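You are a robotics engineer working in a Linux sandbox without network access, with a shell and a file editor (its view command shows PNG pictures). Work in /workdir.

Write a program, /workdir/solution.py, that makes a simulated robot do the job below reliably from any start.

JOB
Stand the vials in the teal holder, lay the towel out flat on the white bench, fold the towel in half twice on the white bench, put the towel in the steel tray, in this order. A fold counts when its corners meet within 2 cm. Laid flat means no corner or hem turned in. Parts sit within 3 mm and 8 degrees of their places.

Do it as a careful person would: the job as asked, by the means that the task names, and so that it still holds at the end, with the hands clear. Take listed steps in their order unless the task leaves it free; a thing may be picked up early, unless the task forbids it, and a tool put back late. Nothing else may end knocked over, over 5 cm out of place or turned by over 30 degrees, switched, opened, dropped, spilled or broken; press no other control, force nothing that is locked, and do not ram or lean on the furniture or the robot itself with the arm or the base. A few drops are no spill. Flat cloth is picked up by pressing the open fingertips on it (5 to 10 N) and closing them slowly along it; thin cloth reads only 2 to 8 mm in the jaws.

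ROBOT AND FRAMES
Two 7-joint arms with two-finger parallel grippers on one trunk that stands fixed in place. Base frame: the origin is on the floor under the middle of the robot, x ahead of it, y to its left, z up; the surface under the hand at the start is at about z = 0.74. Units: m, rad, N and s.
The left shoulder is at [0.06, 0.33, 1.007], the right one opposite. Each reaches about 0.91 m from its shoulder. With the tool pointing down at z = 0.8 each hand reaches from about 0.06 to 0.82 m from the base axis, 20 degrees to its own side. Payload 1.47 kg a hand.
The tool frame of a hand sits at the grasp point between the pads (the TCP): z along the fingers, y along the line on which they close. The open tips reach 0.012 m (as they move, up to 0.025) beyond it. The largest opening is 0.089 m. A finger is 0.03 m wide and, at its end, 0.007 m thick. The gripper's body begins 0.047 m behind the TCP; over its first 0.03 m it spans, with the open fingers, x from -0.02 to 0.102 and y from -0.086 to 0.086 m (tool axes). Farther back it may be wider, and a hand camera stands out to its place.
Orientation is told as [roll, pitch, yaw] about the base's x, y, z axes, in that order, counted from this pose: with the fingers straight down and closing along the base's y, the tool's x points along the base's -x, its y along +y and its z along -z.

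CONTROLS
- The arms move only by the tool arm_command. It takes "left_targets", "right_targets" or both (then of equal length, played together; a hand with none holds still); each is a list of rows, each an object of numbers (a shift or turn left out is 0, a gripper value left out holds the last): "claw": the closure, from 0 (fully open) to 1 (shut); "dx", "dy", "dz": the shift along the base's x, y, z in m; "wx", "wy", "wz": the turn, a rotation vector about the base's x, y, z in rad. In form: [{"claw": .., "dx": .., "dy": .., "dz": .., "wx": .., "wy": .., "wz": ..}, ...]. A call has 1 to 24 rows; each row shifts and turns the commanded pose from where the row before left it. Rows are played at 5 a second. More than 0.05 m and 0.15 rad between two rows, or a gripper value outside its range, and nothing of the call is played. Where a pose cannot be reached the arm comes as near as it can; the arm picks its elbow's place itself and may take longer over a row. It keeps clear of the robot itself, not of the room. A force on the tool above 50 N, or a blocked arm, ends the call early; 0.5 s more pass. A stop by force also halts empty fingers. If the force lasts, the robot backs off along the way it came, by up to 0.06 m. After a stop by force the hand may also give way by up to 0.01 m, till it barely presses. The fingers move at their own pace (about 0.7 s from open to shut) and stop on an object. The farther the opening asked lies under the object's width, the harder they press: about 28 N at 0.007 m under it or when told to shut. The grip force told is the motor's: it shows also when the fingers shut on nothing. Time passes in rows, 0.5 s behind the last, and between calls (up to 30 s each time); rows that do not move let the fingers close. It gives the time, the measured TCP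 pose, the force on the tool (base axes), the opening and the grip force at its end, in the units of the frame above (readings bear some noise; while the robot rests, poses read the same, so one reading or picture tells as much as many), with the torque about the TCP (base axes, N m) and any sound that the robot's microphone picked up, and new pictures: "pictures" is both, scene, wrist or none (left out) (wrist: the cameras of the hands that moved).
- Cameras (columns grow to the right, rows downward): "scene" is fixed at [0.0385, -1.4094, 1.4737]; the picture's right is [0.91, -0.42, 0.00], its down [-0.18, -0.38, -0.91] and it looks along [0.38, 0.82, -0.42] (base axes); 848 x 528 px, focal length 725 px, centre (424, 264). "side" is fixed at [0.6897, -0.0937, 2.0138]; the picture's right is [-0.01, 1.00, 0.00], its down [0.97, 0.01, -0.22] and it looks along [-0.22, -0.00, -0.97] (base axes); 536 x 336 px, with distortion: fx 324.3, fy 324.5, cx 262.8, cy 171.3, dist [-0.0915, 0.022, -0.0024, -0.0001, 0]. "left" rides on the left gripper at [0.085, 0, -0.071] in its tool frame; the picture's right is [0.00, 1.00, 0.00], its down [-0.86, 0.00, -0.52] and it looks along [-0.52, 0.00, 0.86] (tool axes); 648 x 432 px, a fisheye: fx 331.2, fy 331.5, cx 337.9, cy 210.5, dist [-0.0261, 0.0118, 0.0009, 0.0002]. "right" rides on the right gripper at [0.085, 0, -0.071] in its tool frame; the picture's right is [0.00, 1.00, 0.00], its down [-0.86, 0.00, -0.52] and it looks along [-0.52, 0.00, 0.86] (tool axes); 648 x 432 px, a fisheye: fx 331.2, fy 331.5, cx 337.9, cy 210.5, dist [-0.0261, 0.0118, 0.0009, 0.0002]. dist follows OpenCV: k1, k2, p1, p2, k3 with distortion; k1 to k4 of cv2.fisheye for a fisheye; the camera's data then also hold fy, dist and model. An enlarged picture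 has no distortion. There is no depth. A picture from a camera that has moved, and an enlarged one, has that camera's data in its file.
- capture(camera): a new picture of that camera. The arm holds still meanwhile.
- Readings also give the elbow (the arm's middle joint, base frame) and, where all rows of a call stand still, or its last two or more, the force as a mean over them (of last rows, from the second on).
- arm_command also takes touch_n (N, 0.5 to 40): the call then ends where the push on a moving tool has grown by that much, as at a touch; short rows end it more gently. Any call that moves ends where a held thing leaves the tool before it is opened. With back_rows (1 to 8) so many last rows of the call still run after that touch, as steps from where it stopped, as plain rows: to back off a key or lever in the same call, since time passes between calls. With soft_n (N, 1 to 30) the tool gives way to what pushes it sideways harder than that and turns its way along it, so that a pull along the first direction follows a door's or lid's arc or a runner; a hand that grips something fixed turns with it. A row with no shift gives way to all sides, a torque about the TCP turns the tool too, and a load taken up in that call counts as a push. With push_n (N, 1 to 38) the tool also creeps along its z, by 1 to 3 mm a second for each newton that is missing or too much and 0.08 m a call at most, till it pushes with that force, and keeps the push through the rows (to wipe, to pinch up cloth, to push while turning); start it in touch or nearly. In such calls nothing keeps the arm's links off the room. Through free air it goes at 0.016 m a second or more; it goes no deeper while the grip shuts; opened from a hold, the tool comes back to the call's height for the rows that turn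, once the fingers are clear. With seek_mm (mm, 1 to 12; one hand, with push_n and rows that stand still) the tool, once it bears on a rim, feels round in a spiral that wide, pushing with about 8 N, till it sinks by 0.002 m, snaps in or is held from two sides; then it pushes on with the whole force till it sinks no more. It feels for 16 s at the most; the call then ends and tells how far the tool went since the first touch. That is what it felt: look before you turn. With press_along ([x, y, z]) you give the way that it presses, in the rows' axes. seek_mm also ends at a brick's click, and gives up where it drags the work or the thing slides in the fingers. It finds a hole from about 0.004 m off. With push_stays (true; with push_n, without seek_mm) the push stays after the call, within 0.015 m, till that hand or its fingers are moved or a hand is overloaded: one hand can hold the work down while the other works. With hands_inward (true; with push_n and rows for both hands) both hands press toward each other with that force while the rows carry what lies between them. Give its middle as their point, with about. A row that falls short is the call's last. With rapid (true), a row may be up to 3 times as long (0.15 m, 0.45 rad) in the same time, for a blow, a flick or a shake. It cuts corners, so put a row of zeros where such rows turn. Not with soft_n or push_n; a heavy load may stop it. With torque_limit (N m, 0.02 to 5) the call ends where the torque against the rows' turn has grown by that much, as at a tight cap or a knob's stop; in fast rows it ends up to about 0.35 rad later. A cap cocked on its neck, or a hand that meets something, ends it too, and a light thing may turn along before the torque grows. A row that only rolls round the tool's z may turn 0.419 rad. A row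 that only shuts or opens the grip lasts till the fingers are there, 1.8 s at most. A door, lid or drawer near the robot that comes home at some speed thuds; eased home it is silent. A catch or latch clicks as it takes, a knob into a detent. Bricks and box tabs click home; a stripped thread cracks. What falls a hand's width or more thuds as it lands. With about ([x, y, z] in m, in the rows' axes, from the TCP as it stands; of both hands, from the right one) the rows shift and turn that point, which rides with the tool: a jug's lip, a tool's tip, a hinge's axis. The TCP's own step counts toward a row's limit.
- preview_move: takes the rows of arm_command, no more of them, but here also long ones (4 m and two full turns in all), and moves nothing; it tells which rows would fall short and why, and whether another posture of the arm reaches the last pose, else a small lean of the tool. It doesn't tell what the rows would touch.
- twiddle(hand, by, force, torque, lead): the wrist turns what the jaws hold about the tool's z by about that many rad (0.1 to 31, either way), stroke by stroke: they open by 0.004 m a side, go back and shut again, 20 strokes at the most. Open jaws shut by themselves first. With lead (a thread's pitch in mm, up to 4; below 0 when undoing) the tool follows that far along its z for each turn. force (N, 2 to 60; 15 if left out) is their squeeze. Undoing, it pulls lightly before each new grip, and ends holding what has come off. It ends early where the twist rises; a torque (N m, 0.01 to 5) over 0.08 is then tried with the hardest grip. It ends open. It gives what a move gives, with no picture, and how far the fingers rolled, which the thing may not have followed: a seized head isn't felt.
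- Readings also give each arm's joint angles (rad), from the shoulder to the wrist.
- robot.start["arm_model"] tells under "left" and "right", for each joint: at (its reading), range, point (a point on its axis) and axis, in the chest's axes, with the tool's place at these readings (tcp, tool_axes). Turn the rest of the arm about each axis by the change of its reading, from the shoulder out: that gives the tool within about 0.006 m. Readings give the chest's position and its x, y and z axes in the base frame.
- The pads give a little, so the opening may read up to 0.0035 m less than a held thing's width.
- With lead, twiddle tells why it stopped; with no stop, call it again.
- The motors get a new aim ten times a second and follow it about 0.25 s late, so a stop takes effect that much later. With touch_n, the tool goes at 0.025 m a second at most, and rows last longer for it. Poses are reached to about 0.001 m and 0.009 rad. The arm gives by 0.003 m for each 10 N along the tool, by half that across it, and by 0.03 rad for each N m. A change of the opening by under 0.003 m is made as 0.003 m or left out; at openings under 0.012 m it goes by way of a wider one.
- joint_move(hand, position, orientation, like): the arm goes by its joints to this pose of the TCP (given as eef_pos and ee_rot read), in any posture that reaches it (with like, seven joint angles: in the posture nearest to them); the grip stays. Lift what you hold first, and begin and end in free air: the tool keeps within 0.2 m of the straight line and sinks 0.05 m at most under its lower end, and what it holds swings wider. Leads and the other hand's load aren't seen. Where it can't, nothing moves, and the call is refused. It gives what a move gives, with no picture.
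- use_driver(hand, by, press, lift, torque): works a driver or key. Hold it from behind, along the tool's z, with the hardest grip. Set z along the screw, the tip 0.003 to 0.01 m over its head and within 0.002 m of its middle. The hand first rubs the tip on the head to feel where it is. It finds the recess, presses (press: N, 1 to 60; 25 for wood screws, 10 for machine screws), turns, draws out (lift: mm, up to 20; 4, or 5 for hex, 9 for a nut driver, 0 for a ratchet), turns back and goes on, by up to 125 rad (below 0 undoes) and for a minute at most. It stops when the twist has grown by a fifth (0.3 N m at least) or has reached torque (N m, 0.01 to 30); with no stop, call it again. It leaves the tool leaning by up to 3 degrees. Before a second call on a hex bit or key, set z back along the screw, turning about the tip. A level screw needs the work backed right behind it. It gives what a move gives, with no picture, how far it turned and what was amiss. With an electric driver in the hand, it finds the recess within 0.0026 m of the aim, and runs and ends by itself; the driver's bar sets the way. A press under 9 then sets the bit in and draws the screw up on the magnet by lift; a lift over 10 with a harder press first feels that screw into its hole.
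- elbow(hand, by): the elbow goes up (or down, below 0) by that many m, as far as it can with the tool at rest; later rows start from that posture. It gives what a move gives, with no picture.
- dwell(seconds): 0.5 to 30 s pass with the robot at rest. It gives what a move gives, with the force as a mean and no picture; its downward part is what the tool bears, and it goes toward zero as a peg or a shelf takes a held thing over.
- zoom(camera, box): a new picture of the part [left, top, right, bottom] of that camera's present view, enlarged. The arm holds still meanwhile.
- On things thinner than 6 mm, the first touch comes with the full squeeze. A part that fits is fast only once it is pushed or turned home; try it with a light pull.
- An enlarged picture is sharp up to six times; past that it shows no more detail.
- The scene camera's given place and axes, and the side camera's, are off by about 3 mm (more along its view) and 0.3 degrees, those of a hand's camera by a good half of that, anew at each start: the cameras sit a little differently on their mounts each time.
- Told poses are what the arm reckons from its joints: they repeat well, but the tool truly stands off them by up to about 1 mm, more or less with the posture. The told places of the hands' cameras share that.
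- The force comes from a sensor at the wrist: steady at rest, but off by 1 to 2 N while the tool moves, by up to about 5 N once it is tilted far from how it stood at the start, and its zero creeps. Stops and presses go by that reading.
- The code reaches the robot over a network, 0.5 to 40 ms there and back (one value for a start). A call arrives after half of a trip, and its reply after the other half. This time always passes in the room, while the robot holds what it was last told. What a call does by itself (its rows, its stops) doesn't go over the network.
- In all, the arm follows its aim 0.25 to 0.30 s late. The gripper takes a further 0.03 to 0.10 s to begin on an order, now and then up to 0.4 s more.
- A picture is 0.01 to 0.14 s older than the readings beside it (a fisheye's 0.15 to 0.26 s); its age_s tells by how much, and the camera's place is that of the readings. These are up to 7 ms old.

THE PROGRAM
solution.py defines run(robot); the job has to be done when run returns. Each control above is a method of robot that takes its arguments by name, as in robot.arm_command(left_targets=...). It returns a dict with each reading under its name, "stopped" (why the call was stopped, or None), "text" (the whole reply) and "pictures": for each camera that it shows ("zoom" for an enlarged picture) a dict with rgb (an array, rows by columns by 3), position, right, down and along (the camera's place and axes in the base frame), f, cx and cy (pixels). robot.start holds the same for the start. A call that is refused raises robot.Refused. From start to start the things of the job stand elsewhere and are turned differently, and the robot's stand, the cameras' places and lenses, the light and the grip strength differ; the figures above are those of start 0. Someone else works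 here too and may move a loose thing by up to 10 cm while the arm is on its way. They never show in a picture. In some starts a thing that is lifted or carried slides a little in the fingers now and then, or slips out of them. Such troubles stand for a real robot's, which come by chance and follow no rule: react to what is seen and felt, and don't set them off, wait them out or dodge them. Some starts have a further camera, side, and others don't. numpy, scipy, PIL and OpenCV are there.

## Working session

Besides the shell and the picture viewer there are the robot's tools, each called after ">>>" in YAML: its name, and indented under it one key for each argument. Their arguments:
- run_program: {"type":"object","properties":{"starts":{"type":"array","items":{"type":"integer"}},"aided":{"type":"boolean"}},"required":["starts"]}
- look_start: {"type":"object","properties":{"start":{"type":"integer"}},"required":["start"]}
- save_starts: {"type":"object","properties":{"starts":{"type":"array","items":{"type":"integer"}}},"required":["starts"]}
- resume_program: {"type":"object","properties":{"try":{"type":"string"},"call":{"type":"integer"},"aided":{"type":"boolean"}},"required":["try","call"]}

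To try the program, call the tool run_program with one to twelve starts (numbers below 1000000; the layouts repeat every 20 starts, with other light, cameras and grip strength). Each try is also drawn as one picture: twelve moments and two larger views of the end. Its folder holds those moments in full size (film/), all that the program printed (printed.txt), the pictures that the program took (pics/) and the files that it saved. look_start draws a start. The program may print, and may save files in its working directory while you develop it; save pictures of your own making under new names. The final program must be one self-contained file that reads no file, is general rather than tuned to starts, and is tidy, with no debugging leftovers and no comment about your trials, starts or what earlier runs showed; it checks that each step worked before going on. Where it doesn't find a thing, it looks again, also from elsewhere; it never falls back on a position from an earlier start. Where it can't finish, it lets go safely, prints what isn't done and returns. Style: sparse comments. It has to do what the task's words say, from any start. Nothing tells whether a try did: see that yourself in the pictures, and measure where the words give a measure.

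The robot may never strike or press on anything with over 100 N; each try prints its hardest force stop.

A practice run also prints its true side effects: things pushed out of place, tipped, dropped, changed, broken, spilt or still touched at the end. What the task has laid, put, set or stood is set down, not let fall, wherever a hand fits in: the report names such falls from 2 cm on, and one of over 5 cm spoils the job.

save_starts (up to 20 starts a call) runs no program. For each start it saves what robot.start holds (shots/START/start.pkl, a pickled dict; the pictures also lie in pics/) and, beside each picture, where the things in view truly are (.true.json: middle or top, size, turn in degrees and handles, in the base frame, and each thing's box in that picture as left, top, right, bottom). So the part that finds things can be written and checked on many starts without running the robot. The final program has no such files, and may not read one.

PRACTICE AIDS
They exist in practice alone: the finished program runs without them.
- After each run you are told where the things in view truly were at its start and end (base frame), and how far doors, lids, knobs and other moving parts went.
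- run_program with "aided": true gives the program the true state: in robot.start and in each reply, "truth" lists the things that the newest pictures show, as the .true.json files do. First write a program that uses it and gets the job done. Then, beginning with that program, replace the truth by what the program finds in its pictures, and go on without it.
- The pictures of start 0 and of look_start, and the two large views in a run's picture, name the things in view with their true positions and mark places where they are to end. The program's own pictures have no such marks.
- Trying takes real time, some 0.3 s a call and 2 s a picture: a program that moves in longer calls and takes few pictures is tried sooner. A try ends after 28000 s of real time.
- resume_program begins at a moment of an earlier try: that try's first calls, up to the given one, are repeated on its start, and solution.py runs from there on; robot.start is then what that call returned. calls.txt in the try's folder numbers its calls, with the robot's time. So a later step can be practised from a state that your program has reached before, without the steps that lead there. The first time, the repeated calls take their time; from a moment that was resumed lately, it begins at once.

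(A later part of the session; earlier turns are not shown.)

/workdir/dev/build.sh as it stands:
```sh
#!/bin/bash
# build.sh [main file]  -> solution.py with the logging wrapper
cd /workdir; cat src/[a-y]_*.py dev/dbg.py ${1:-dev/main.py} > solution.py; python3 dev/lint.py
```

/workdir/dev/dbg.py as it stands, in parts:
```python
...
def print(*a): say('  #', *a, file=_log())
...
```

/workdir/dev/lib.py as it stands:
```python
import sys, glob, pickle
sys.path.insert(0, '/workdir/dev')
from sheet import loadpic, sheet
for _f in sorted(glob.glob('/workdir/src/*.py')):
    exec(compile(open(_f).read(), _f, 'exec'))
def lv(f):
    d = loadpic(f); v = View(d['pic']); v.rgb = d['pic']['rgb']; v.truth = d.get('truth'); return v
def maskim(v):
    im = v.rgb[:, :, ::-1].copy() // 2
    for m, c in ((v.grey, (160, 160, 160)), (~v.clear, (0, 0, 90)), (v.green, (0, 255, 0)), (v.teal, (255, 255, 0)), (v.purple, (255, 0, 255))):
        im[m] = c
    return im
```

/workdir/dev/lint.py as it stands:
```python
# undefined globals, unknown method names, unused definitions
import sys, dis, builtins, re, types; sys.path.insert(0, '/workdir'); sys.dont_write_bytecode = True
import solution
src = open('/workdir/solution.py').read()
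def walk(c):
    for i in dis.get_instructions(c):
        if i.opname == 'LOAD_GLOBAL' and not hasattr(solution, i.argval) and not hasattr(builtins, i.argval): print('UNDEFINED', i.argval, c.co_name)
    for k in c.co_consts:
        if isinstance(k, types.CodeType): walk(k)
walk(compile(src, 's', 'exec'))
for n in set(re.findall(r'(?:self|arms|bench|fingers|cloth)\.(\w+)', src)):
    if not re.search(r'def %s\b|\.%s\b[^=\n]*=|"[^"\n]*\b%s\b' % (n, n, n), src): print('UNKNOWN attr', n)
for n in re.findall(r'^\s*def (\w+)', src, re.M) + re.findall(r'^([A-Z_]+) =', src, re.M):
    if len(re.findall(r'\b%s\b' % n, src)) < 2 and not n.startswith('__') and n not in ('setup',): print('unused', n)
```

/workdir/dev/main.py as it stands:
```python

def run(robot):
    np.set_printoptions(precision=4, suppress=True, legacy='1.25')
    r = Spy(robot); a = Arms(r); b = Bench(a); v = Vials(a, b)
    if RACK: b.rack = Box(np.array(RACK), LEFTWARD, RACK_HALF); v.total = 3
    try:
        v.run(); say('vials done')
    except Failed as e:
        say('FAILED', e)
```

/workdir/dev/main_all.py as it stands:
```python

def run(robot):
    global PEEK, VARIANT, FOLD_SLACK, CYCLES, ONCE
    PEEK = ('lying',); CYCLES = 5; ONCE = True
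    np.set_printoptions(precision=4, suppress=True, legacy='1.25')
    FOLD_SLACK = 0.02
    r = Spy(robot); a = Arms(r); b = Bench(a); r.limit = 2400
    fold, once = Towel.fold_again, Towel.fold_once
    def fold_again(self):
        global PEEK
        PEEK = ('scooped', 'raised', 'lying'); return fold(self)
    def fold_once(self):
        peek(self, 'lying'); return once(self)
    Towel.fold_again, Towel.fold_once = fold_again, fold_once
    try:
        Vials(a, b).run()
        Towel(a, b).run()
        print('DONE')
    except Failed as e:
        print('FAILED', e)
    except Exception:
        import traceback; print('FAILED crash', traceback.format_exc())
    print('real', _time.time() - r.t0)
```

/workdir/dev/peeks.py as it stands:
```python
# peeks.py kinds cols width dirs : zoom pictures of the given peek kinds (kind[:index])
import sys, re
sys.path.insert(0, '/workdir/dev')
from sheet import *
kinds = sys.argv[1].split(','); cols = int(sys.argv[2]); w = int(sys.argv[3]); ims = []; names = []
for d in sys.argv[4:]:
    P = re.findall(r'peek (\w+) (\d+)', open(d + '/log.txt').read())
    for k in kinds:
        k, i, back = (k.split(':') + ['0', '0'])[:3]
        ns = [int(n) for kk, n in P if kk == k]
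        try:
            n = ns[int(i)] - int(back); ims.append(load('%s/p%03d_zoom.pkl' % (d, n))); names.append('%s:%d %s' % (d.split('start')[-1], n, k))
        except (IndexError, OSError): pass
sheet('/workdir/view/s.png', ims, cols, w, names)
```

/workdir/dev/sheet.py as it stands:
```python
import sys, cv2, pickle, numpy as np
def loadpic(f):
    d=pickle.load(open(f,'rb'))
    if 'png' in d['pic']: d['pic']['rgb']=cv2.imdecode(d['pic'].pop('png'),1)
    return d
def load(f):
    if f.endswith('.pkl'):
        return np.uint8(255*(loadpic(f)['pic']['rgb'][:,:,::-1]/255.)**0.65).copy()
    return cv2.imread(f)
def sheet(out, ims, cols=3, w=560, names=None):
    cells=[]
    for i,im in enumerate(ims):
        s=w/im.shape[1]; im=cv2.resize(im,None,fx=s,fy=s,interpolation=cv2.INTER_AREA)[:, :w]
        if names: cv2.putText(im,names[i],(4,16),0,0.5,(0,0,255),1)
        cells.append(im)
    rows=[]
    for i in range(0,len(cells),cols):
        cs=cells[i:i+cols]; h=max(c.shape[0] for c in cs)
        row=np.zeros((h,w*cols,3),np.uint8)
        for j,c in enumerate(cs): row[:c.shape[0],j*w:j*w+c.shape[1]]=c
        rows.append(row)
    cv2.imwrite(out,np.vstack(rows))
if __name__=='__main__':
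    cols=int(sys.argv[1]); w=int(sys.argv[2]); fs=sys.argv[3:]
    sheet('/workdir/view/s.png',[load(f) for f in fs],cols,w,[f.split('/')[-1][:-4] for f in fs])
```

View /workdir/view/s.png

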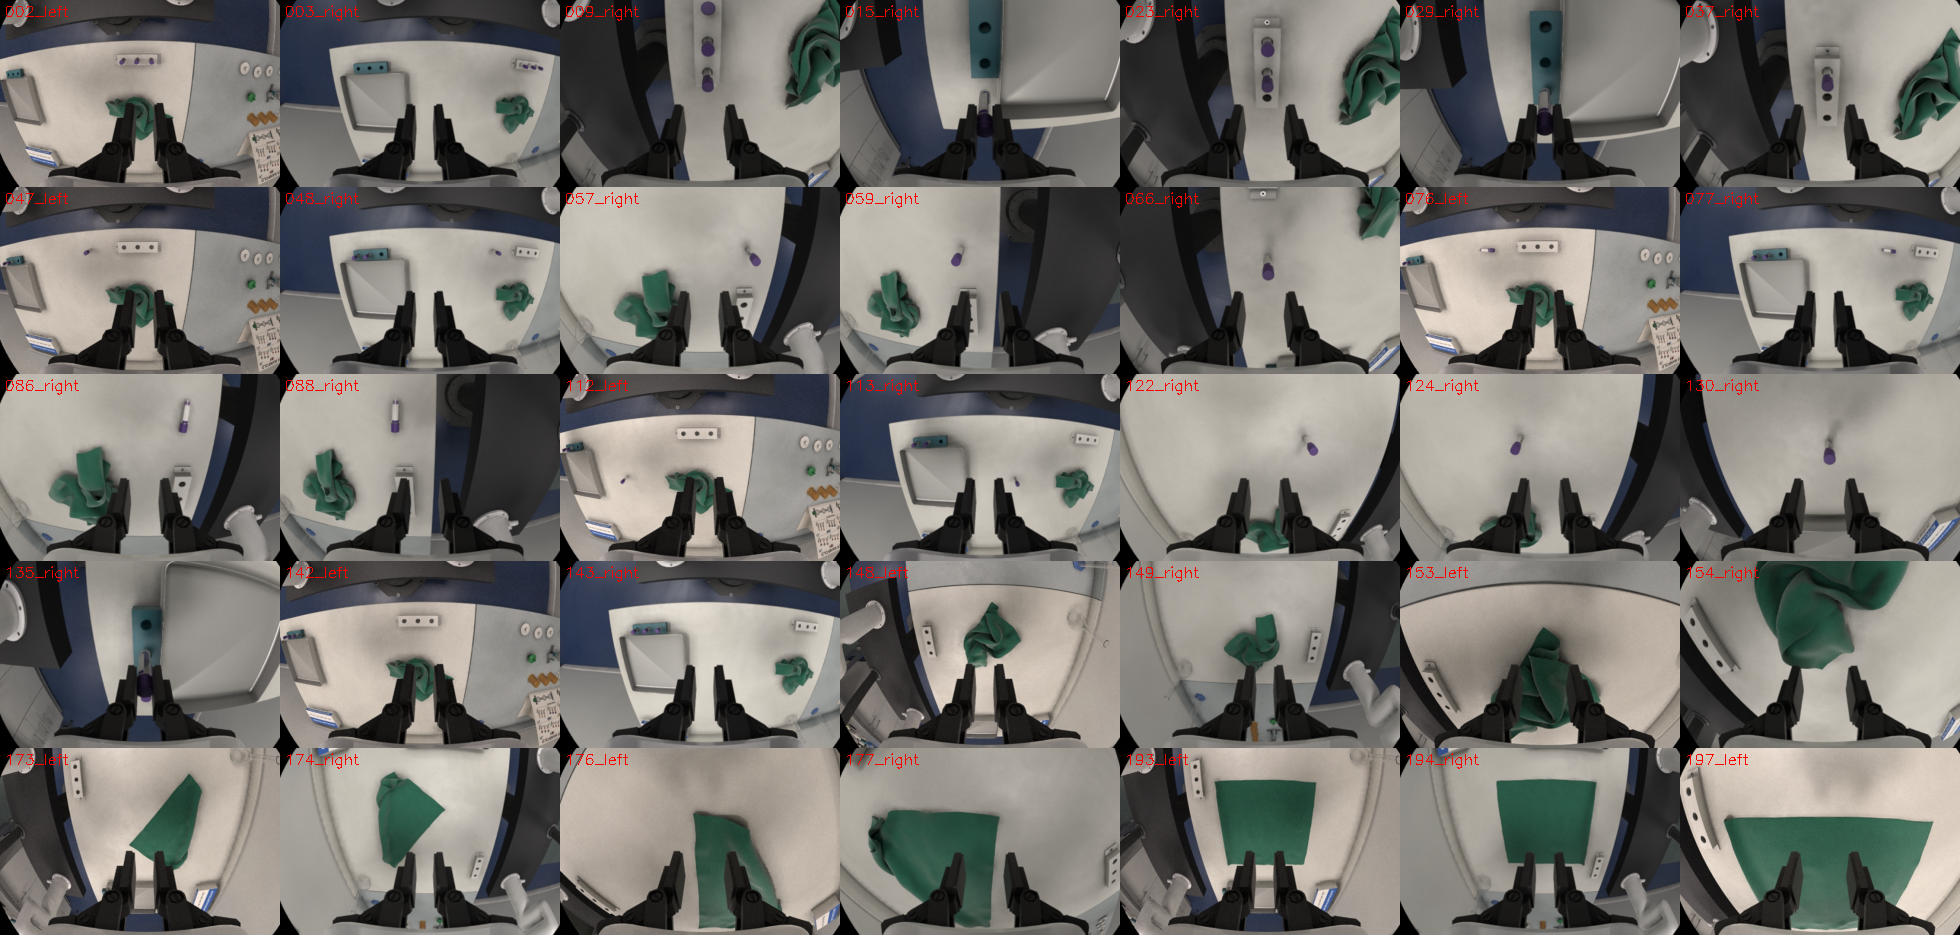

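```bash
cd /workdir && R=runs/082_start; python3 dev/sheet.py 5 390 ${R}544/pics/{142_left,143_right,160_left,163_left,164_right,180_left,185_left,203_left,223_left,235_left}.png  ${R}555/pics/{135_left,156_left,176_left,199_left,224_left}.png ${R}571/pics/{108_left,111_left,129_left,152_left,178_left}.png
```

```text
(no output)
```

View /workdir/view/s.png

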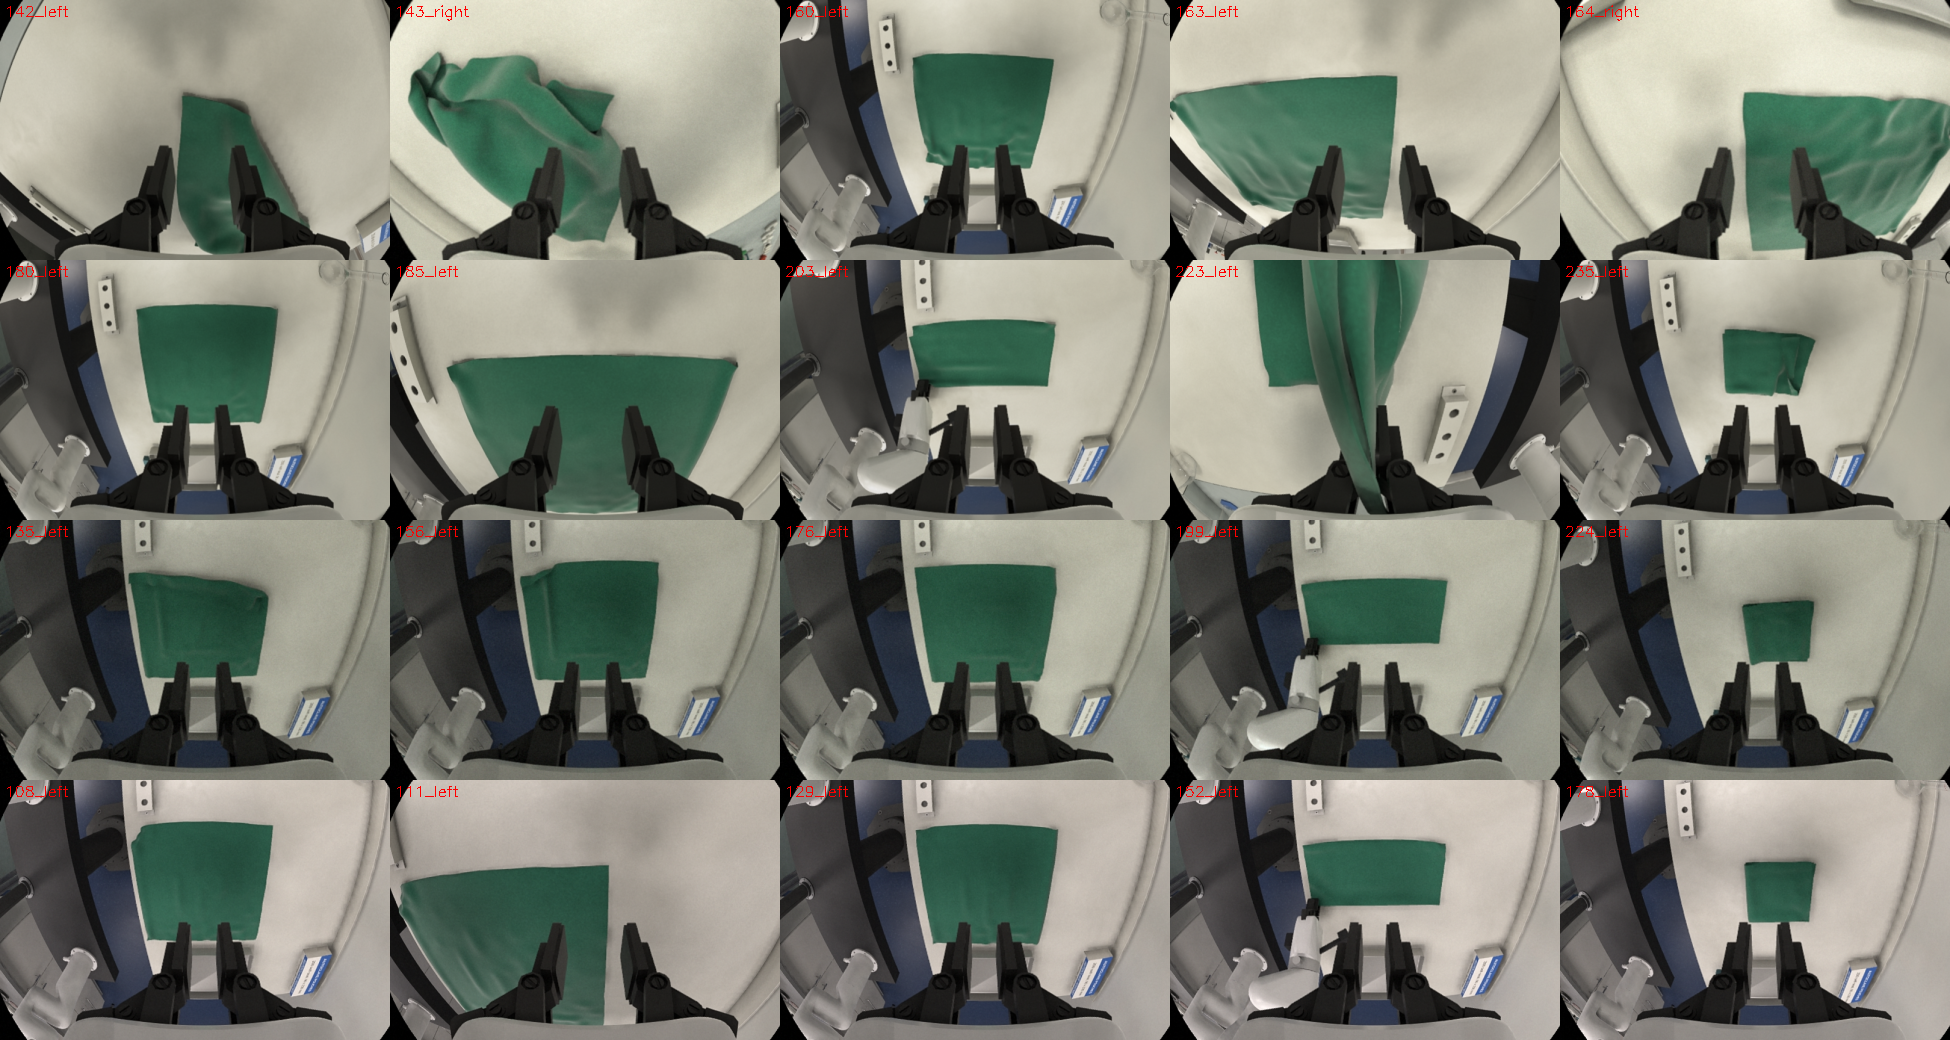

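```bash
cd /workdir && cp view/s.png /tmp/keep.png; MAX=7 python3 dev/ustory.py runs/082_start5{44,55,71}
```

```text
544 139 sh0.414 [278 184 416 188] r28 m61 | 544 161 sh0.940 [349 331 353 360] r8 m15 | 544 181 sh0.960 [357 347 357 345] r3 m7 | 544 236 sh0.293 [208 169 232 175] r7 m8 | 544 272 sh0.214 [239 162 226  95] r24 m29 | 544 294 sh0.310 [245 188 103 195] r30 m22 | 544 298 sh0.309 [252 187 110 194] r29 m21 | 
555 86 sh0.475 [219 286 141 261] r17 m25 | 555 112 sh0.792 [346 273 325 339] r50 m28 | 555 136 sh0.808 [322 329 364 279] r45 m18 | 555 157 sh0.926 [338 351 360 337] r12 m12 | 555 177 sh0.963 [357 349 354 347] r1 m9 | 555 225 sh0.248 [178 171 185 180] r2 m6 | 555 263 sh0.263 [177 181 195 185] r4 m8 | 
571 85 sh0.465 [155 312   8 325] r59 m48 | 571 109 sh0.959 [355 352 355 346] r3 m27 | 571 130 sh0.957 [357 343 358 346] r3 m8 | 571 179 sh0.248 [179 179 179 176] r2 m4 | 571 216 sh0.261 [189 180 180 182] r2 m5 | 
```

```bash
cd /workdir && sed -i "s/PEEK = ('scooped', 'raised', 'lying')/PEEK = ('scooped', 'raised', 'lying', 'hang', 'entry')/" dev/main_all.py && dev/build.sh dev/main_all.py && python3 dev/mock.py
```

```text
unused shot
0 None done 114
11 None done 114
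4 None done 114
19 10 done 138
1 60 done 195
```

>>> run_program:
  starts: [580,581,583,584,586,591,595,599,604,611,619,544]
  aided: true

```text
start 580: the program ran to its end; ended at 299 s after 175 calls; force stops 0; side effects: none; picture: runs/085_start580/film.png
truly, at the start (base frame, m): spore vial middle [0.261, 0.24, 0.774], turned -90.0 degrees; spore vial middle [0.261, 0.195, 0.774], turned -90.0 degrees; spore vial middle [0.261, 0.15, 0.774], turned -90.0 degrees; towel middle [0.473, 0.19, 0.761], its own corners [[0.473, 0.168, 0.741], [0.423, 0.067, 0.75], [0.546, 0.221, 0.741], [0.496, 0.336, 0.741]], 24% lying open; white bench top [0.543, -0.105, 0.74], turned -90.0 degrees; tray top [0.427, -0.415, 0.744], turned -90.0 degrees; steel tray middle [0.409, -0.415, 0.76], turned -90.0 degrees
truly, at the end (base frame, m): spore vial middle [0.283, -0.372, 0.774], turned -41.0 degrees; spore vial middle [0.284, -0.417, 0.774], turned -89.0 degrees; spore vial middle [0.285, -0.462, 0.774], turned -89.0 degrees; towel middle [0.425, -0.418, 0.747], its own corners [[0.336, -0.332, 0.751], [0.336, -0.339, 0.754], [0.338, -0.338, 0.745], [0.338, -0.333, 0.747]], 26% lying open; white bench top [0.543, -0.105, 0.74], turned -90.0 degrees; tray top [0.427, -0.416, 0.744], turned -90.0 degrees; steel tray middle [0.409, -0.416, 0.76], turned -90.0 degrees

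start 581: the program ran to its end; ended at 303 s after 174 calls; force stops 0; side effects: none; picture: runs/085_start581/film.png
truly, at the start (base frame, m): spore vial middle [0.261, 0.34, 0.774], turned -90.0 degrees; spore vial middle [0.261, 0.295, 0.774], turned -90.0 degrees; spore vial middle [0.261, 0.25, 0.774], turned -90.0 degrees; towel middle [0.473, 0.29, 0.761], its own corners [[0.473, 0.268, 0.741], [0.423, 0.167, 0.75], [0.546, 0.321, 0.741], [0.496, 0.436, 0.741]], 24% lying open; white bench top [0.543, -0.005, 0.74], turned -90.0 degrees; tray top [0.427, -0.315, 0.744], turned -90.0 degrees; steel tray middle [0.409, -0.315, 0.76], turned -90.0 degrees
truly, at the end (base frame, m): spore vial middle [0.283, -0.272, 0.774], turned -91.0 degrees; spore vial middle [0.284, -0.316, 0.774], turned -91.0 degrees; spore vial middle [0.284, -0.362, 0.774], turned -104.0 degrees; towel middle [0.425, -0.31, 0.747], its own corners [[0.337, -0.226, 0.748], [0.336, -0.229, 0.752], [0.341, -0.229, 0.745], [0.34, -0.225, 0.747]], 26% lying open; white bench top [0.543, -0.005, 0.74], turned -90.0 degrees; tray top [0.427, -0.316, 0.744], turned -90.0 degrees; steel tray middle [0.409, -0.316, 0.76], turned -90.0 degrees

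start 583: the program ran to its end; ended at 349 s after 194 calls; force stops 0; side effects: none; picture: runs/085_start583/film.png
truly, at the start (base frame, m): spore vial middle [0.261, 0.34, 0.774], turned -90.0 degrees; spore vial middle [0.261, 0.295, 0.774], turned -90.0 degrees; spore vial middle [0.261, 0.25, 0.774], turned -90.0 degrees; towel middle [0.473, 0.29, 0.761], its own corners [[0.473, 0.268, 0.741], [0.423, 0.167, 0.75], [0.546, 0.321, 0.741], [0.496, 0.436, 0.741]], 24% lying open; white bench top [0.543, -0.005, 0.74], turned -90.0 degrees; tray top [0.427, -0.315, 0.744], turned -90.0 degrees; steel tray middle [0.409, -0.315, 0.76], turned -90.0 degrees
truly, at the end (base frame, m): spore vial middle [0.284, -0.269, 0.774], turned -90.0 degrees; spore vial middle [0.284, -0.316, 0.774], turned -91.0 degrees; spore vial middle [0.283, -0.36, 0.774], turned -90.0 degrees; towel middle [0.422, -0.314, 0.747], its own corners [[0.33, -0.231, 0.753], [0.329, -0.236, 0.754], [0.337, -0.233, 0.745], [0.339, -0.233, 0.75]], 27% lying open; white bench top [0.543, -0.005, 0.74], turned -90.0 degrees; tray top [0.427, -0.315, 0.744], turned -90.0 degrees; steel tray middle [0.409, -0.315, 0.76], turned -90.0 degrees

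start 584: the program ran to its end; ended at 354 s after 206 calls; force stops 0; side effects: none; picture: runs/085_start584/film.png
truly, at the start (base frame, m): spore vial middle [0.361, 0.24, 0.774], turned -90.0 degrees; spore vial middle [0.361, 0.195, 0.774], turned -90.0 degrees; spore vial middle [0.361, 0.15, 0.774], turned -90.0 degrees; towel middle [0.573, 0.19, 0.761], its own corners [[0.573, 0.168, 0.741], [0.523, 0.067, 0.75], [0.646, 0.221, 0.741], [0.596, 0.336, 0.741]], 24% lying open; white bench top [0.643, -0.105, 0.74], turned -90.0 degrees; tray top [0.527, -0.415, 0.744], turned -90.0 degrees; steel tray middle [0.509, -0.415, 0.76], turned -90.0 degrees
truly, at the end (base frame, m): spore vial middle [0.384, -0.369, 0.774], turned -89.0 degrees; spore vial middle [0.384, -0.415, 0.774], turned -89.0 degrees; spore vial middle [0.384, -0.459, 0.774], turned -89.0 degrees; towel middle [0.523, -0.414, 0.747], its own corners [[0.433, -0.329, 0.753], [0.432, -0.336, 0.756], [0.437, -0.334, 0.745], [0.438, -0.331, 0.746]], 26% lying open; white bench top [0.643, -0.105, 0.74], turned -90.0 degrees; tray top [0.527, -0.415, 0.744], turned -90.0 degrees; steel tray middle [0.509, -0.415, 0.76], turned -90.0 degrees

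start 586: the program ran to its end; ended at 319 s after 177 calls; force stops 0; side effects: none; picture: runs/085_start586/film.png
truly, at the start (base frame, m): spore vial middle [0.311, 0.24, 0.774], turned -90.0 degrees; spore vial middle [0.311, 0.195, 0.774], turned -90.0 degrees; spore vial middle [0.311, 0.15, 0.774], turned -90.0 degrees; towel middle [0.523, 0.19, 0.761], its own corners [[0.523, 0.168, 0.741], [0.473, 0.067, 0.75], [0.596, 0.221, 0.741], [0.546, 0.336, 0.741]], 24% lying open; white bench top [0.593, -0.105, 0.74], turned -90.0 degrees; tray top [0.477, -0.415, 0.744], turned -90.0 degrees; steel tray middle [0.459, -0.415, 0.76], turned -90.0 degrees
truly, at the end (base frame, m): spore vial middle [0.334, -0.371, 0.774], turned -90.0 degrees; spore vial middle [0.335, -0.416, 0.774], turned -90.0 degrees; spore vial middle [0.334, -0.461, 0.774], turned -89.0 degrees; towel middle [0.479, -0.412, 0.747], its own corners [[0.391, -0.328, 0.753], [0.388, -0.335, 0.756], [0.388, -0.334, 0.745], [0.388, -0.334, 0.749]], 26% lying open; white bench top [0.593, -0.105, 0.74], turned -90.0 degrees; tray top [0.477, -0.415, 0.744], turned -90.0 degrees; steel tray middle [0.459, -0.415, 0.76], turned -90.0 degrees

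start 591: the program ran to its end; ended at 349 s after 191 calls; force stops 0; side effects: none; picture: runs/085_start591/film.png
truly, at the start (base frame, m): spore vial middle [0.411, 0.29, 0.774], turned -90.0 degrees; spore vial middle [0.411, 0.245, 0.774], turned -90.0 degrees; spore vial middle [0.411, 0.2, 0.774], turned -90.0 degrees; towel middle [0.623, 0.24, 0.761], its own corners [[0.623, 0.218, 0.741], [0.573, 0.117, 0.75], [0.696, 0.271, 0.741], [0.646, 0.386, 0.741]], 24% lying open; white bench top [0.693, -0.055, 0.74], turned -90.0 degrees; tray top [0.577, -0.365, 0.744], turned -90.0 degrees; steel tray middle [0.559, -0.365, 0.76], turned -90.0 degrees
truly, at the end (base frame, m): spore vial middle [0.436, -0.32, 0.774], turned -89.0 degrees; spore vial middle [0.436, -0.365, 0.774], turned -89.0 degrees; spore vial middle [0.436, -0.41, 0.774], turned -79.0 degrees; towel middle [0.574, -0.364, 0.748], its own corners [[0.481, -0.28, 0.752], [0.481, -0.287, 0.754], [0.49, -0.284, 0.745], [0.489, -0.281, 0.746]], 26% lying open; white bench top [0.693, -0.055, 0.74], turned -90.0 degrees; tray top [0.578, -0.365, 0.744], turned -90.0 degrees; steel tray middle [0.56, -0.365, 0.76], turned -90.0 degrees

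start 595: the program ran to its end; ended at 442 s after 240 calls; force stops 0; side effects: none; picture: runs/085_start595/film.png
truly, at the start (base frame, m): spore vial middle [0.411, 0.29, 0.774], turned -90.0 degrees; spore vial middle [0.411, 0.245, 0.774], turned -90.0 degrees; spore vial middle [0.411, 0.2, 0.774], turned -90.0 degrees; towel middle [0.623, 0.24, 0.761], its own corners [[0.623, 0.218, 0.741], [0.573, 0.117, 0.75], [0.696, 0.271, 0.741], [0.646, 0.386, 0.741]], 24% lying open; white bench top [0.693, -0.055, 0.74], turned -90.0 degrees; tray top [0.577, -0.365, 0.744], turned -90.0 degrees; steel tray middle [0.559, -0.365, 0.76], turned -90.0 degrees
truly, at the end (base frame, m): spore vial middle [0.434, -0.321, 0.774], turned -53.0 degrees; spore vial middle [0.434, -0.366, 0.774], turned -90.0 degrees; spore vial middle [0.434, -0.41, 0.774], turned -92.0 degrees; towel middle [0.572, -0.37, 0.747], its own corners [[0.486, -0.283, 0.748], [0.483, -0.29, 0.753], [0.487, -0.289, 0.745], [0.487, -0.285, 0.747]], 26% lying open; white bench top [0.693, -0.055, 0.74], turned -90.0 degrees; tray top [0.577, -0.365, 0.744], turned -90.0 degrees; steel tray middle [0.559, -0.365, 0.76], turned -90.0 degrees

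start 599: the program ran to its end; ended at 331 s after 179 calls; force stops 0; side effects: none; picture: runs/085_start599/film.png
truly, at the start (base frame, m): spore vial middle [0.311, 0.39, 0.774], turned -90.0 degrees; spore vial middle [0.311, 0.345, 0.774], turned -90.0 degrees; spore vial middle [0.311, 0.3, 0.774], turned -90.0 degrees; towel middle [0.523, 0.34, 0.761], its own corners [[0.523, 0.318, 0.741], [0.473, 0.217, 0.75], [0.596, 0.371, 0.741], [0.546, 0.486, 0.741]], 24% lying open; white bench top [0.593, 0.045, 0.74], turned -90.0 degrees; tray top [0.477, -0.265, 0.744], turned -90.0 degrees; steel tray middle [0.459, -0.265, 0.76], turned -90.0 degrees
truly, at the end (base frame, m): spore vial middle [0.333, -0.221, 0.774], turned -89.0 degrees; spore vial middle [0.333, -0.266, 0.774], turned -90.0 degrees; spore vial middle [0.333, -0.311, 0.774], turned -91.0 degrees; towel middle [0.473, -0.267, 0.747], its own corners [[0.386, -0.182, 0.752], [0.382, -0.188, 0.754], [0.387, -0.187, 0.745], [0.386, -0.184, 0.747]], 27% lying open; white bench top [0.593, 0.045, 0.74], turned -90.0 degrees; tray top [0.476, -0.266, 0.744], turned -90.0 degrees; steel tray middle [0.458, -0.266, 0.76], turned -90.0 degrees

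start 604: the program ran to its end; ended at 356 s after 208 calls; force stops 0; side effects: none; picture: runs/085_start604/film.png
truly, at the start (base frame, m): spore vial middle [0.361, 0.24, 0.774], turned -90.0 degrees; spore vial middle [0.361, 0.195, 0.774], turned -90.0 degrees; spore vial middle [0.361, 0.15, 0.774], turned -90.0 degrees; towel middle [0.573, 0.19, 0.761], its own corners [[0.573, 0.168, 0.741], [0.523, 0.067, 0.75], [0.646, 0.221, 0.741], [0.596, 0.336, 0.741]], 24% lying open; white bench top [0.643, -0.105, 0.74], turned -90.0 degrees; tray top [0.527, -0.415, 0.744], turned -90.0 degrees; steel tray middle [0.509, -0.415, 0.76], turned -90.0 degrees
truly, at the end (base frame, m): spore vial middle [0.382, -0.37, 0.774], turned -89.0 degrees; spore vial middle [0.382, -0.415, 0.774], turned -79.0 degrees; spore vial middle [0.382, -0.46, 0.774], turned -79.0 degrees; towel middle [0.528, -0.42, 0.748], its own corners [[0.442, -0.334, 0.753], [0.438, -0.339, 0.754], [0.444, -0.339, 0.745], [0.444, -0.336, 0.751]], 26% lying open; white bench top [0.643, -0.105, 0.74], turned -90.0 degrees; tray top [0.526, -0.415, 0.744], turned -90.0 degrees; steel tray middle [0.508, -0.415, 0.76], turned -90.0 degrees

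start 611: the program ran to its end; ended at 343 s after 195 calls; force stops 0; side effects: none; picture: runs/085_start611/film.png
truly, at the start (base frame, m): spore vial middle [0.411, 0.29, 0.774], turned -90.0 degrees; spore vial middle [0.411, 0.245, 0.774], turned -90.0 degrees; spore vial middle [0.411, 0.2, 0.774], turned -90.0 degrees; towel middle [0.623, 0.24, 0.761], its own corners [[0.623, 0.218, 0.741], [0.573, 0.117, 0.75], [0.696, 0.271, 0.741], [0.646, 0.386, 0.741]], 24% lying open; white bench top [0.693, -0.055, 0.74], turned -90.0 degrees; tray top [0.577, -0.365, 0.744], turned -90.0 degrees; steel tray middle [0.559, -0.365, 0.76], turned -90.0 degrees
truly, at the end (base frame, m): spore vial middle [0.432, -0.32, 0.774], turned -90.0 degrees; spore vial middle [0.432, -0.365, 0.774], turned -90.0 degrees; spore vial middle [0.433, -0.409, 0.774], turned -90.0 degrees; towel middle [0.565, -0.37, 0.747], its own corners [[0.474, -0.286, 0.75], [0.47, -0.294, 0.754], [0.482, -0.288, 0.745], [0.48, -0.288, 0.747]], 26% lying open; white bench top [0.693, -0.055, 0.74], turned -90.0 degrees; tray top [0.576, -0.365, 0.744], turned -90.0 degrees; steel tray middle [0.558, -0.365, 0.76], turned -90.0 degrees

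start 619: the program ran to its end; ended at 329 s after 181 calls; force stops 0; side effects: none; picture: runs/085_start619/film.png
truly, at the start (base frame, m): spore vial middle [0.311, 0.39, 0.774], turned -90.0 degrees; spore vial middle [0.311, 0.345, 0.774], turned -90.0 degrees; spore vial middle [0.311, 0.3, 0.774], turned -90.0 degrees; towel middle [0.523, 0.34, 0.761], its own corners [[0.523, 0.318, 0.741], [0.473, 0.217, 0.75], [0.596, 0.371, 0.741], [0.546, 0.486, 0.741]], 24% lying open; white bench top [0.593, 0.045, 0.74], turned -90.0 degrees; tray top [0.477, -0.265, 0.744], turned -90.0 degrees; steel tray middle [0.459, -0.265, 0.76], turned -90.0 degrees
truly, at the end (base frame, m): spore vial middle [0.333, -0.221, 0.774], turned -90.0 degrees; spore vial middle [0.333, -0.265, 0.774], turned -90.0 degrees; spore vial middle [0.334, -0.31, 0.774], turned -89.0 degrees; towel middle [0.474, -0.263, 0.747], its own corners [[0.387, -0.18, 0.752], [0.383, -0.186, 0.755], [0.385, -0.187, 0.745], [0.383, -0.182, 0.747]], 26% lying open; white bench top [0.593, 0.045, 0.74], turned -90.0 degrees; tray top [0.477, -0.265, 0.744], turned -90.0 degrees; steel tray middle [0.459, -0.265, 0.76], turned -90.0 degrees

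start 544: the program ran to its end; ended at 394 s after 210 calls; force stops 0; side effects: none; picture: runs/085_start544/film.png
truly, at the start (base frame, m): spore vial middle [0.361, 0.24, 0.774], turned -90.0 degrees; spore vial middle [0.361, 0.195, 0.774], turned -90.0 degrees; spore vial middle [0.361, 0.15, 0.774], turned -90.0 degrees; towel middle [0.573, 0.19, 0.761], its own corners [[0.573, 0.168, 0.741], [0.523, 0.067, 0.75], [0.646, 0.221, 0.741], [0.596, 0.336, 0.741]], 24% lying open; white bench top [0.643, -0.105, 0.74], turned -90.0 degrees; tray top [0.527, -0.415, 0.744], turned -90.0 degrees; steel tray middle [0.509, -0.415, 0.76], turned -90.0 degrees
truly, at the end (base frame, m): spore vial middle [0.382, -0.37, 0.774], turned -104.0 degrees; spore vial middle [0.382, -0.415, 0.774], turned -89.0 degrees; spore vial middle [0.382, -0.46, 0.774], turned -90.0 degrees; towel middle [0.521, -0.415, 0.747], its own corners [[0.433, -0.33, 0.75], [0.43, -0.337, 0.753], [0.436, -0.334, 0.745], [0.436, -0.331, 0.746]], 27% lying open; white bench top [0.643, -0.105, 0.74], turned -90.0 degrees; tray top [0.526, -0.415, 0.744], turned -90.0 degrees; steel tray middle [0.508, -0.415, 0.76], turned -90.0 degrees
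```

```bash
cd /workdir; rm -rf old/src085; cp -r src old/src085; cat > dev/chk.py <<'E'
import sys,re,numpy as np
for d in sys.argv[1:]:
    t=open(d+'/log.txt').read(); out=[d.split('start')[-1]]
    parts=re.split(r'== (\w+)',t)
    out.append('stock x%d'%parts[0].count('stock'))
    for name,body in zip(parts[1::2],parts[2::2]):
        T=re.findall(r'TRUE n\d+ open (\S+) top (\S+) .* d (\[.*\])',body)
        if not T: out.append(name+'?'); continue
        o,top,dd=T[-1]; dd=eval(dd)
        if name=='spread': out.append('SP %s o%s t%s min%d'%(''.join(x[0] for x in re.findall(r'NOTE (\w+)',body)),o,top[2:],dd[0]))
        elif name=='fold_once': out.append('F1 %d,%d'%tuple(dd[:2]))
        else: out.append('%s D%d'%('F2' if name=='fold_again' else 'ST',dd[-1]))
        if name!='spread': out.append('w'+'|'.join('/'.join('%.1f'%(1000*x) for x in eval(w)) for w in re.findall(r'(?:widths|handed) (\[.*\])',body)))
        n=len(re.findall(r'!! .*(?:stopped|out of reach|ended)',body))
        if n: out.append('!%d'%n)
    out.append(re.findall(r'DONE|FAILED.*',t)[-1][:30] if re.findall(r'DONE|FAILED',t) else '?')
    print(*out)
E
python3 dev/chk.py runs/085*; grep -h "!!" runs/085*/log.txt | sed 's/.*!!//' | sed 's/[0-9.]\+/N/g' | cut -c1-140 | sort | uniq -c | sort -rn | head
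```

```text
544 stock x2 SP ddhh o0.97 t759 min339 !1 F1 10,19 w3.3/2.9 F2 D13 w2.9/2.4 ST D11 w5.5|6.4/5.3|4.8/5.9 DONE
580 stock x2 SP dh o0.95 t756 min336 F1 3,5 w2.7/2.7 F2 D13 w2.7/2.4 ST D9 w4.1|5.9/4.1|4.3/4.9 DONE
581 stock x2 SP dh o0.98 t755 min345 !1 F1 2,15 w3.0/2.2 F2 D9 w2.2/2.2 ST D9 w4.1|4.8/4.4|4.8/6.7 DONE
583 stock x2 SP dhh o0.98 t751 min342 !2 F1 7,13 w2.6/2.6 F2 D14 w2.6/2.3 ST D12 w4.0|6.3/4.0|4.3/6.3 DONE
584 stock x2 SP ddh o0.99 t752 min347 !2 F1 2,3 w2.9/2.9 F2 D14 w2.9/2.9 ST D13 w4.4|5.9/4.4|4.4/4.4 DONE
586 stock x2 SP dh o0.94 t756 min330 F1 3,16 w2.7/2.7 F2 D11 w2.7/2.4 ST D11 w4.4|5.2/4.0|4.8/6.4 DONE
591 stock x2 SP dhh o0.98 t751 min343 !2 F1 5,11 w2.7/2.7 F2 D18 w2.7/2.4 ST D13 w6.5|5.9/5.9|4.3/5.1 DONE
595 stock x4 SP dhh o0.98 t751 min345 !2 F1 4,6 w2.9/2.9 F2 D11 w3.2/2.3 ST D9 w4.3|6.1/4.3|4.9/6.4 DONE
599 stock x2 SP dh o0.95 t756 min324 !1 F1 3,4 w2.9/2.9 F2 D12 w2.3/2.3 ST D10 w4.0|5.2/4.0|4.8/6.8 DONE
604 stock x2 SP dhh o0.99 t750 min344 !3 F1 3,8 w2.7/2.7 F2 D13 w2.7/2.4 ST D11 w4.4|6.5/4.4|4.8/6.5 DONE
611 stock x2 SP dhh o0.98 t750 min345 !2 F1 3,7 w2.8/2.8 F2 D18 w2.8/2.5 ST D16 w3.9|4.8/3.9|4.5/4.5 DONE
619 stock x2 SP dh o0.94 t756 min332 !1 F1 2,5 w3.0/3.0 F2 D12 w3.0/2.2 ST D10 w4.1|6.3/4.1|4.8/5.9 DONE
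      9  stopped in row N (right hand): the force on the tool changed by as much as was asked; the commanded pose now lies on the row's line,as far 
      8  stopped in row N (left hand): the force on the tool changed by as much as was asked; the commanded pose now lies on the row's line,as far a
      2  stopped in row N (right hand): the held thing left the tool; the commanded pose is now the measured one
      1  stopped in row N (left hand): the held thing left the tool; the commanded pose is now the measured one
```

```bash
cd /workdir && cat dev/story.py; cat dev/ustory.py; cat dev/final.py
```

```text
# story.py run-dirs : one row per run of plan-view mosaics at each two-camera look, with true corners
exec(open('/workdir/dev/lib.py').read())
import re, os
def plan_image(vs, centre=(0.53, 0.0), half=(0.3, 0.36), cell=0.003):
    g = grid(np.array(centre), along(0.0), half, cell); tot = 0; w = 1e-9
    for v in vs:
        c = v.sample(np.dstack([v.rgb, v.clear]), g, CLOTH_Z); n = (((g - v.origin[:2]) ** 2).sum(2) + 0.05) ** -8 * (c[..., 3] > 0.99)
        tot = tot + c[..., :3] * n[..., None]; w = w + n
    im = np.uint8(np.clip(255 * (tot / w[..., None] / 255) ** 0.75, 0, 255))[:, :, ::-1].copy()
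    for t in vs[-1].truth or []:
        if t['name'] == 'towel':
            for i, p in enumerate(t['own_corners']):
                q = np.rint((p[:2] - g[0, 0]) / cell).astype(int); cv2.circle(im, (q[1], q[0]), 2, [(0,0,255),(255,0,0),(0,255,255),(255,0,255)][i], -1)
    return im
def looks(d):
    fs = sorted(glob.glob(d + '/p*_left.pkl')); out = []
    for f in fs:
        n = int(re.search(r'p(\d+)_left', f).group(1)); g = '%s/p%03d_right.pkl' % (d, n + 1)
        if os.path.exists(g) and pickle.load(open(f, 'rb'))['pic']['position'][2] > 1.1: out.append((n, f, g))
    return out
if __name__ == '__main__':
    skip = int(os.environ.get('SKIP', 1)); cols = int(os.environ.get('COLS', 8)); ims = []; names = []
    for d in sys.argv[1:]:
        L = looks(d)[skip:][:int(os.environ.get('MAX', 99))]
        for n, f, g in L:
            vs = [lv(f), lv(g)]; c = find_towel(vs)
            ims.append(plan_image(vs, c.box.centre if c else (0.5, 0), (0.24, 0.28), 0.56 / (1920 // cols))); names.append(d.split('start')[-1] + ':%d' % (n + 1))
        while len(ims) % cols and not os.environ.get('PACK'): ims.append(np.zeros((9, 90, 3), np.uint8)); names.append('')
    sheet('/workdir/view/s.png', ims, cols, 1920 // cols, names)
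# ustory.py run-dirs : plan views and outline figures of unaided runs
__name__ = 'x'; exec(open('/workdir/dev/story.py').read())
import json
def lu(f):
    p = json.load(open(f[:-4] + '.json')); p['rgb'] = cv2.imread(f)[:, :, ::-1]; v = View(p); v.rgb = p['rgb']; v.truth = None; return v
def ulooks(d):
    out = []
    for f in sorted(glob.glob(d + '/pics/*_left.png'))[1:]:
        n = int(os.path.basename(f)[:3]); g = '%s/pics/%03d_right.png' % (d, n + 1)
        if os.path.exists(g):
            j = json.load(open(f[:-4] + '.json'))
            if j['position'][2] > 1.1 and abs(j['right'][0]) > .95: out.append((n, f, g))
    return out
if sys.argv[0].endswith('ustory.py'):
    cols = int(os.environ.get('COLS', 8)); ims = []; names = []
    for d in sys.argv[1:]:
        for n, f, g in ulooks(d)[1:][:int(os.environ.get('MAX', 99))]:
            vs = [lu(f), lu(g)]; c = find_towel(vs)
            if c: print(d[-3:], n + 1, 'sh%.3f' % c.share, (c.sides * 1e3).round().astype(int), 'r%d m%d' % (c.ragged * 1e3, c.missing.max() * 1e3), end=' | ')
            ims.append(plan_image(vs, c.box.centre if c else (0.5, 0), (0.24, 0.28), 0.56 / (1920 // cols))); names.append(d.split('start')[-1] + ':%d' % (n + 1))
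        print()
        while len(ims) % cols and not os.environ.get('PACK'): ims.append(np.zeros((9, 90, 3), np.uint8)); names.append('')
    sheet('/workdir/view/s.png', ims, cols, 1920 // cols, names)
# the sources without their logging lines -> solution.py
import glob, re, subprocess
s = ''.join(open(f).read() for f in sorted(glob.glob('/workdir/src/*.py')))
s = re.sub(r"^ *(print\('(?!tray seen)|peek\(|note\(|if ONCE|if \(c := ).*\n", '', s, flags=re.M)
s = re.sub(r"print\('tray seen', (bench.note_holder\(\[arms.look\(\"left\"\)\]\)).*", r'\1', s)
s = s.replace('range(CYCLES)', 'range(8)')
assert not re.search(r"peek|note\(|print\('|ONCE|CYCLES", s)
open('/workdir/solution.py', 'w').write(s)
subprocess.run(['python3', '/workdir/dev/lint.py'])
```

```bash
cd /workdir && for s in 580 586 599 619 581 584; do sed '/== fold_once/q' runs/085_start$s/log.txt | grep -E "TRUE|cloth share" | tail -2 | cut -c1-190; done; python3 dev/peeks.py lying:0 3 640 runs/085_start{580,586,599,619,581,584}
```

```text
  # cloth share 0.936 whole 1 ragged 0.003 sides [0.356 0.341 0.349 0.34 ] missing [0.002 0.002 0.001 0.002] quad [[0.329, 0.179], [0.33, -0.177], [0.67, -0.17], [0.668, 0.178]]
  #   TRUE n87 open 0.95 top 0.756 [[0.333, -0.178, 0.741], [0.669, -0.176, 0.741], [0.671, 0.179, 0.741], [0.324, 0.177, 0.741]] d [336, 347, 355, 355, 492, 494]
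  # cloth share 0.950 whole 1 ragged 0.005 sides [0.358 0.342 0.355 0.339] missing [0.004 0.002 0.002 0.002] quad [[0.37, 0.181], [0.367, -0.177], [0.709, -0.177], [0.709, 0.179]]
  #   TRUE n89 open 0.94 top 0.756 [[0.378, -0.179, 0.741], [0.708, -0.18, 0.741], [0.709, 0.176, 0.741], [0.363, 0.169, 0.755]] d [330, 346, 349, 356, 485, 491]
  # cloth share 0.942 whole 1 ragged 0.003 sides [0.358 0.339 0.356 0.338] missing [0.003 0.004 0.001 0.003] quad [[0.363, 0.262], [0.378, -0.095], [0.716, -0.076], [0.701, 0.279]]
  #   TRUE n93 open 0.95 top 0.756 [[0.38, -0.094, 0.741], [0.715, -0.078, 0.741], [0.698, 0.279, 0.741], [0.375, 0.261, 0.741]] d [324, 335, 355, 357, 480, 490]
  # cloth share 0.943 whole 1 ragged 0.003 sides [0.358 0.338 0.353 0.342] missing [0.003 0.001 0.006 0.001] quad [[0.367, 0.258], [0.377, -0.1], [0.714, -0.1], [0.709, 0.253]]
  #   TRUE n94 open 0.94 top 0.756 [[0.376, -0.099, 0.741], [0.708, -0.1, 0.742], [0.711, 0.253, 0.741], [0.362, 0.257, 0.741]] d [332, 349, 353, 356, 486, 497]
  # cloth share 0.955 whole 1 ragged 0.002 sides [0.353 0.343 0.353 0.351] missing [0.007 0.002 0.003 0.003] quad [[0.318, 0.21], [0.323, -0.143], [0.666, -0.143], [0.669, 0.21]]
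  #   TRUE n87 open 0.98 top 0.755 [[0.322, -0.141, 0.755], [0.667, -0.147, 0.741], [0.669, 0.208, 0.741], [0.321, 0.208, 0.741]] d [345, 348, 349, 355, 492, 496]
  # cloth share 0.958 whole 1 ragged 0.003 sides [0.349 0.35  0.353 0.352] missing [0.003 0.008 0.006 0.002] quad [[0.765, 0.181], [0.416, 0.18], [0.412, -0.169], [0.765, -0.171]]
  #   TRUE n120 open 0.99 top 0.752 [[0.418, -0.172, 0.743], [0.767, -0.171, 0.741], [0.765, 0.184, 0.741], [0.418, 0.181, 0.741]] d [347, 349, 353, 355, 496, 497]
```

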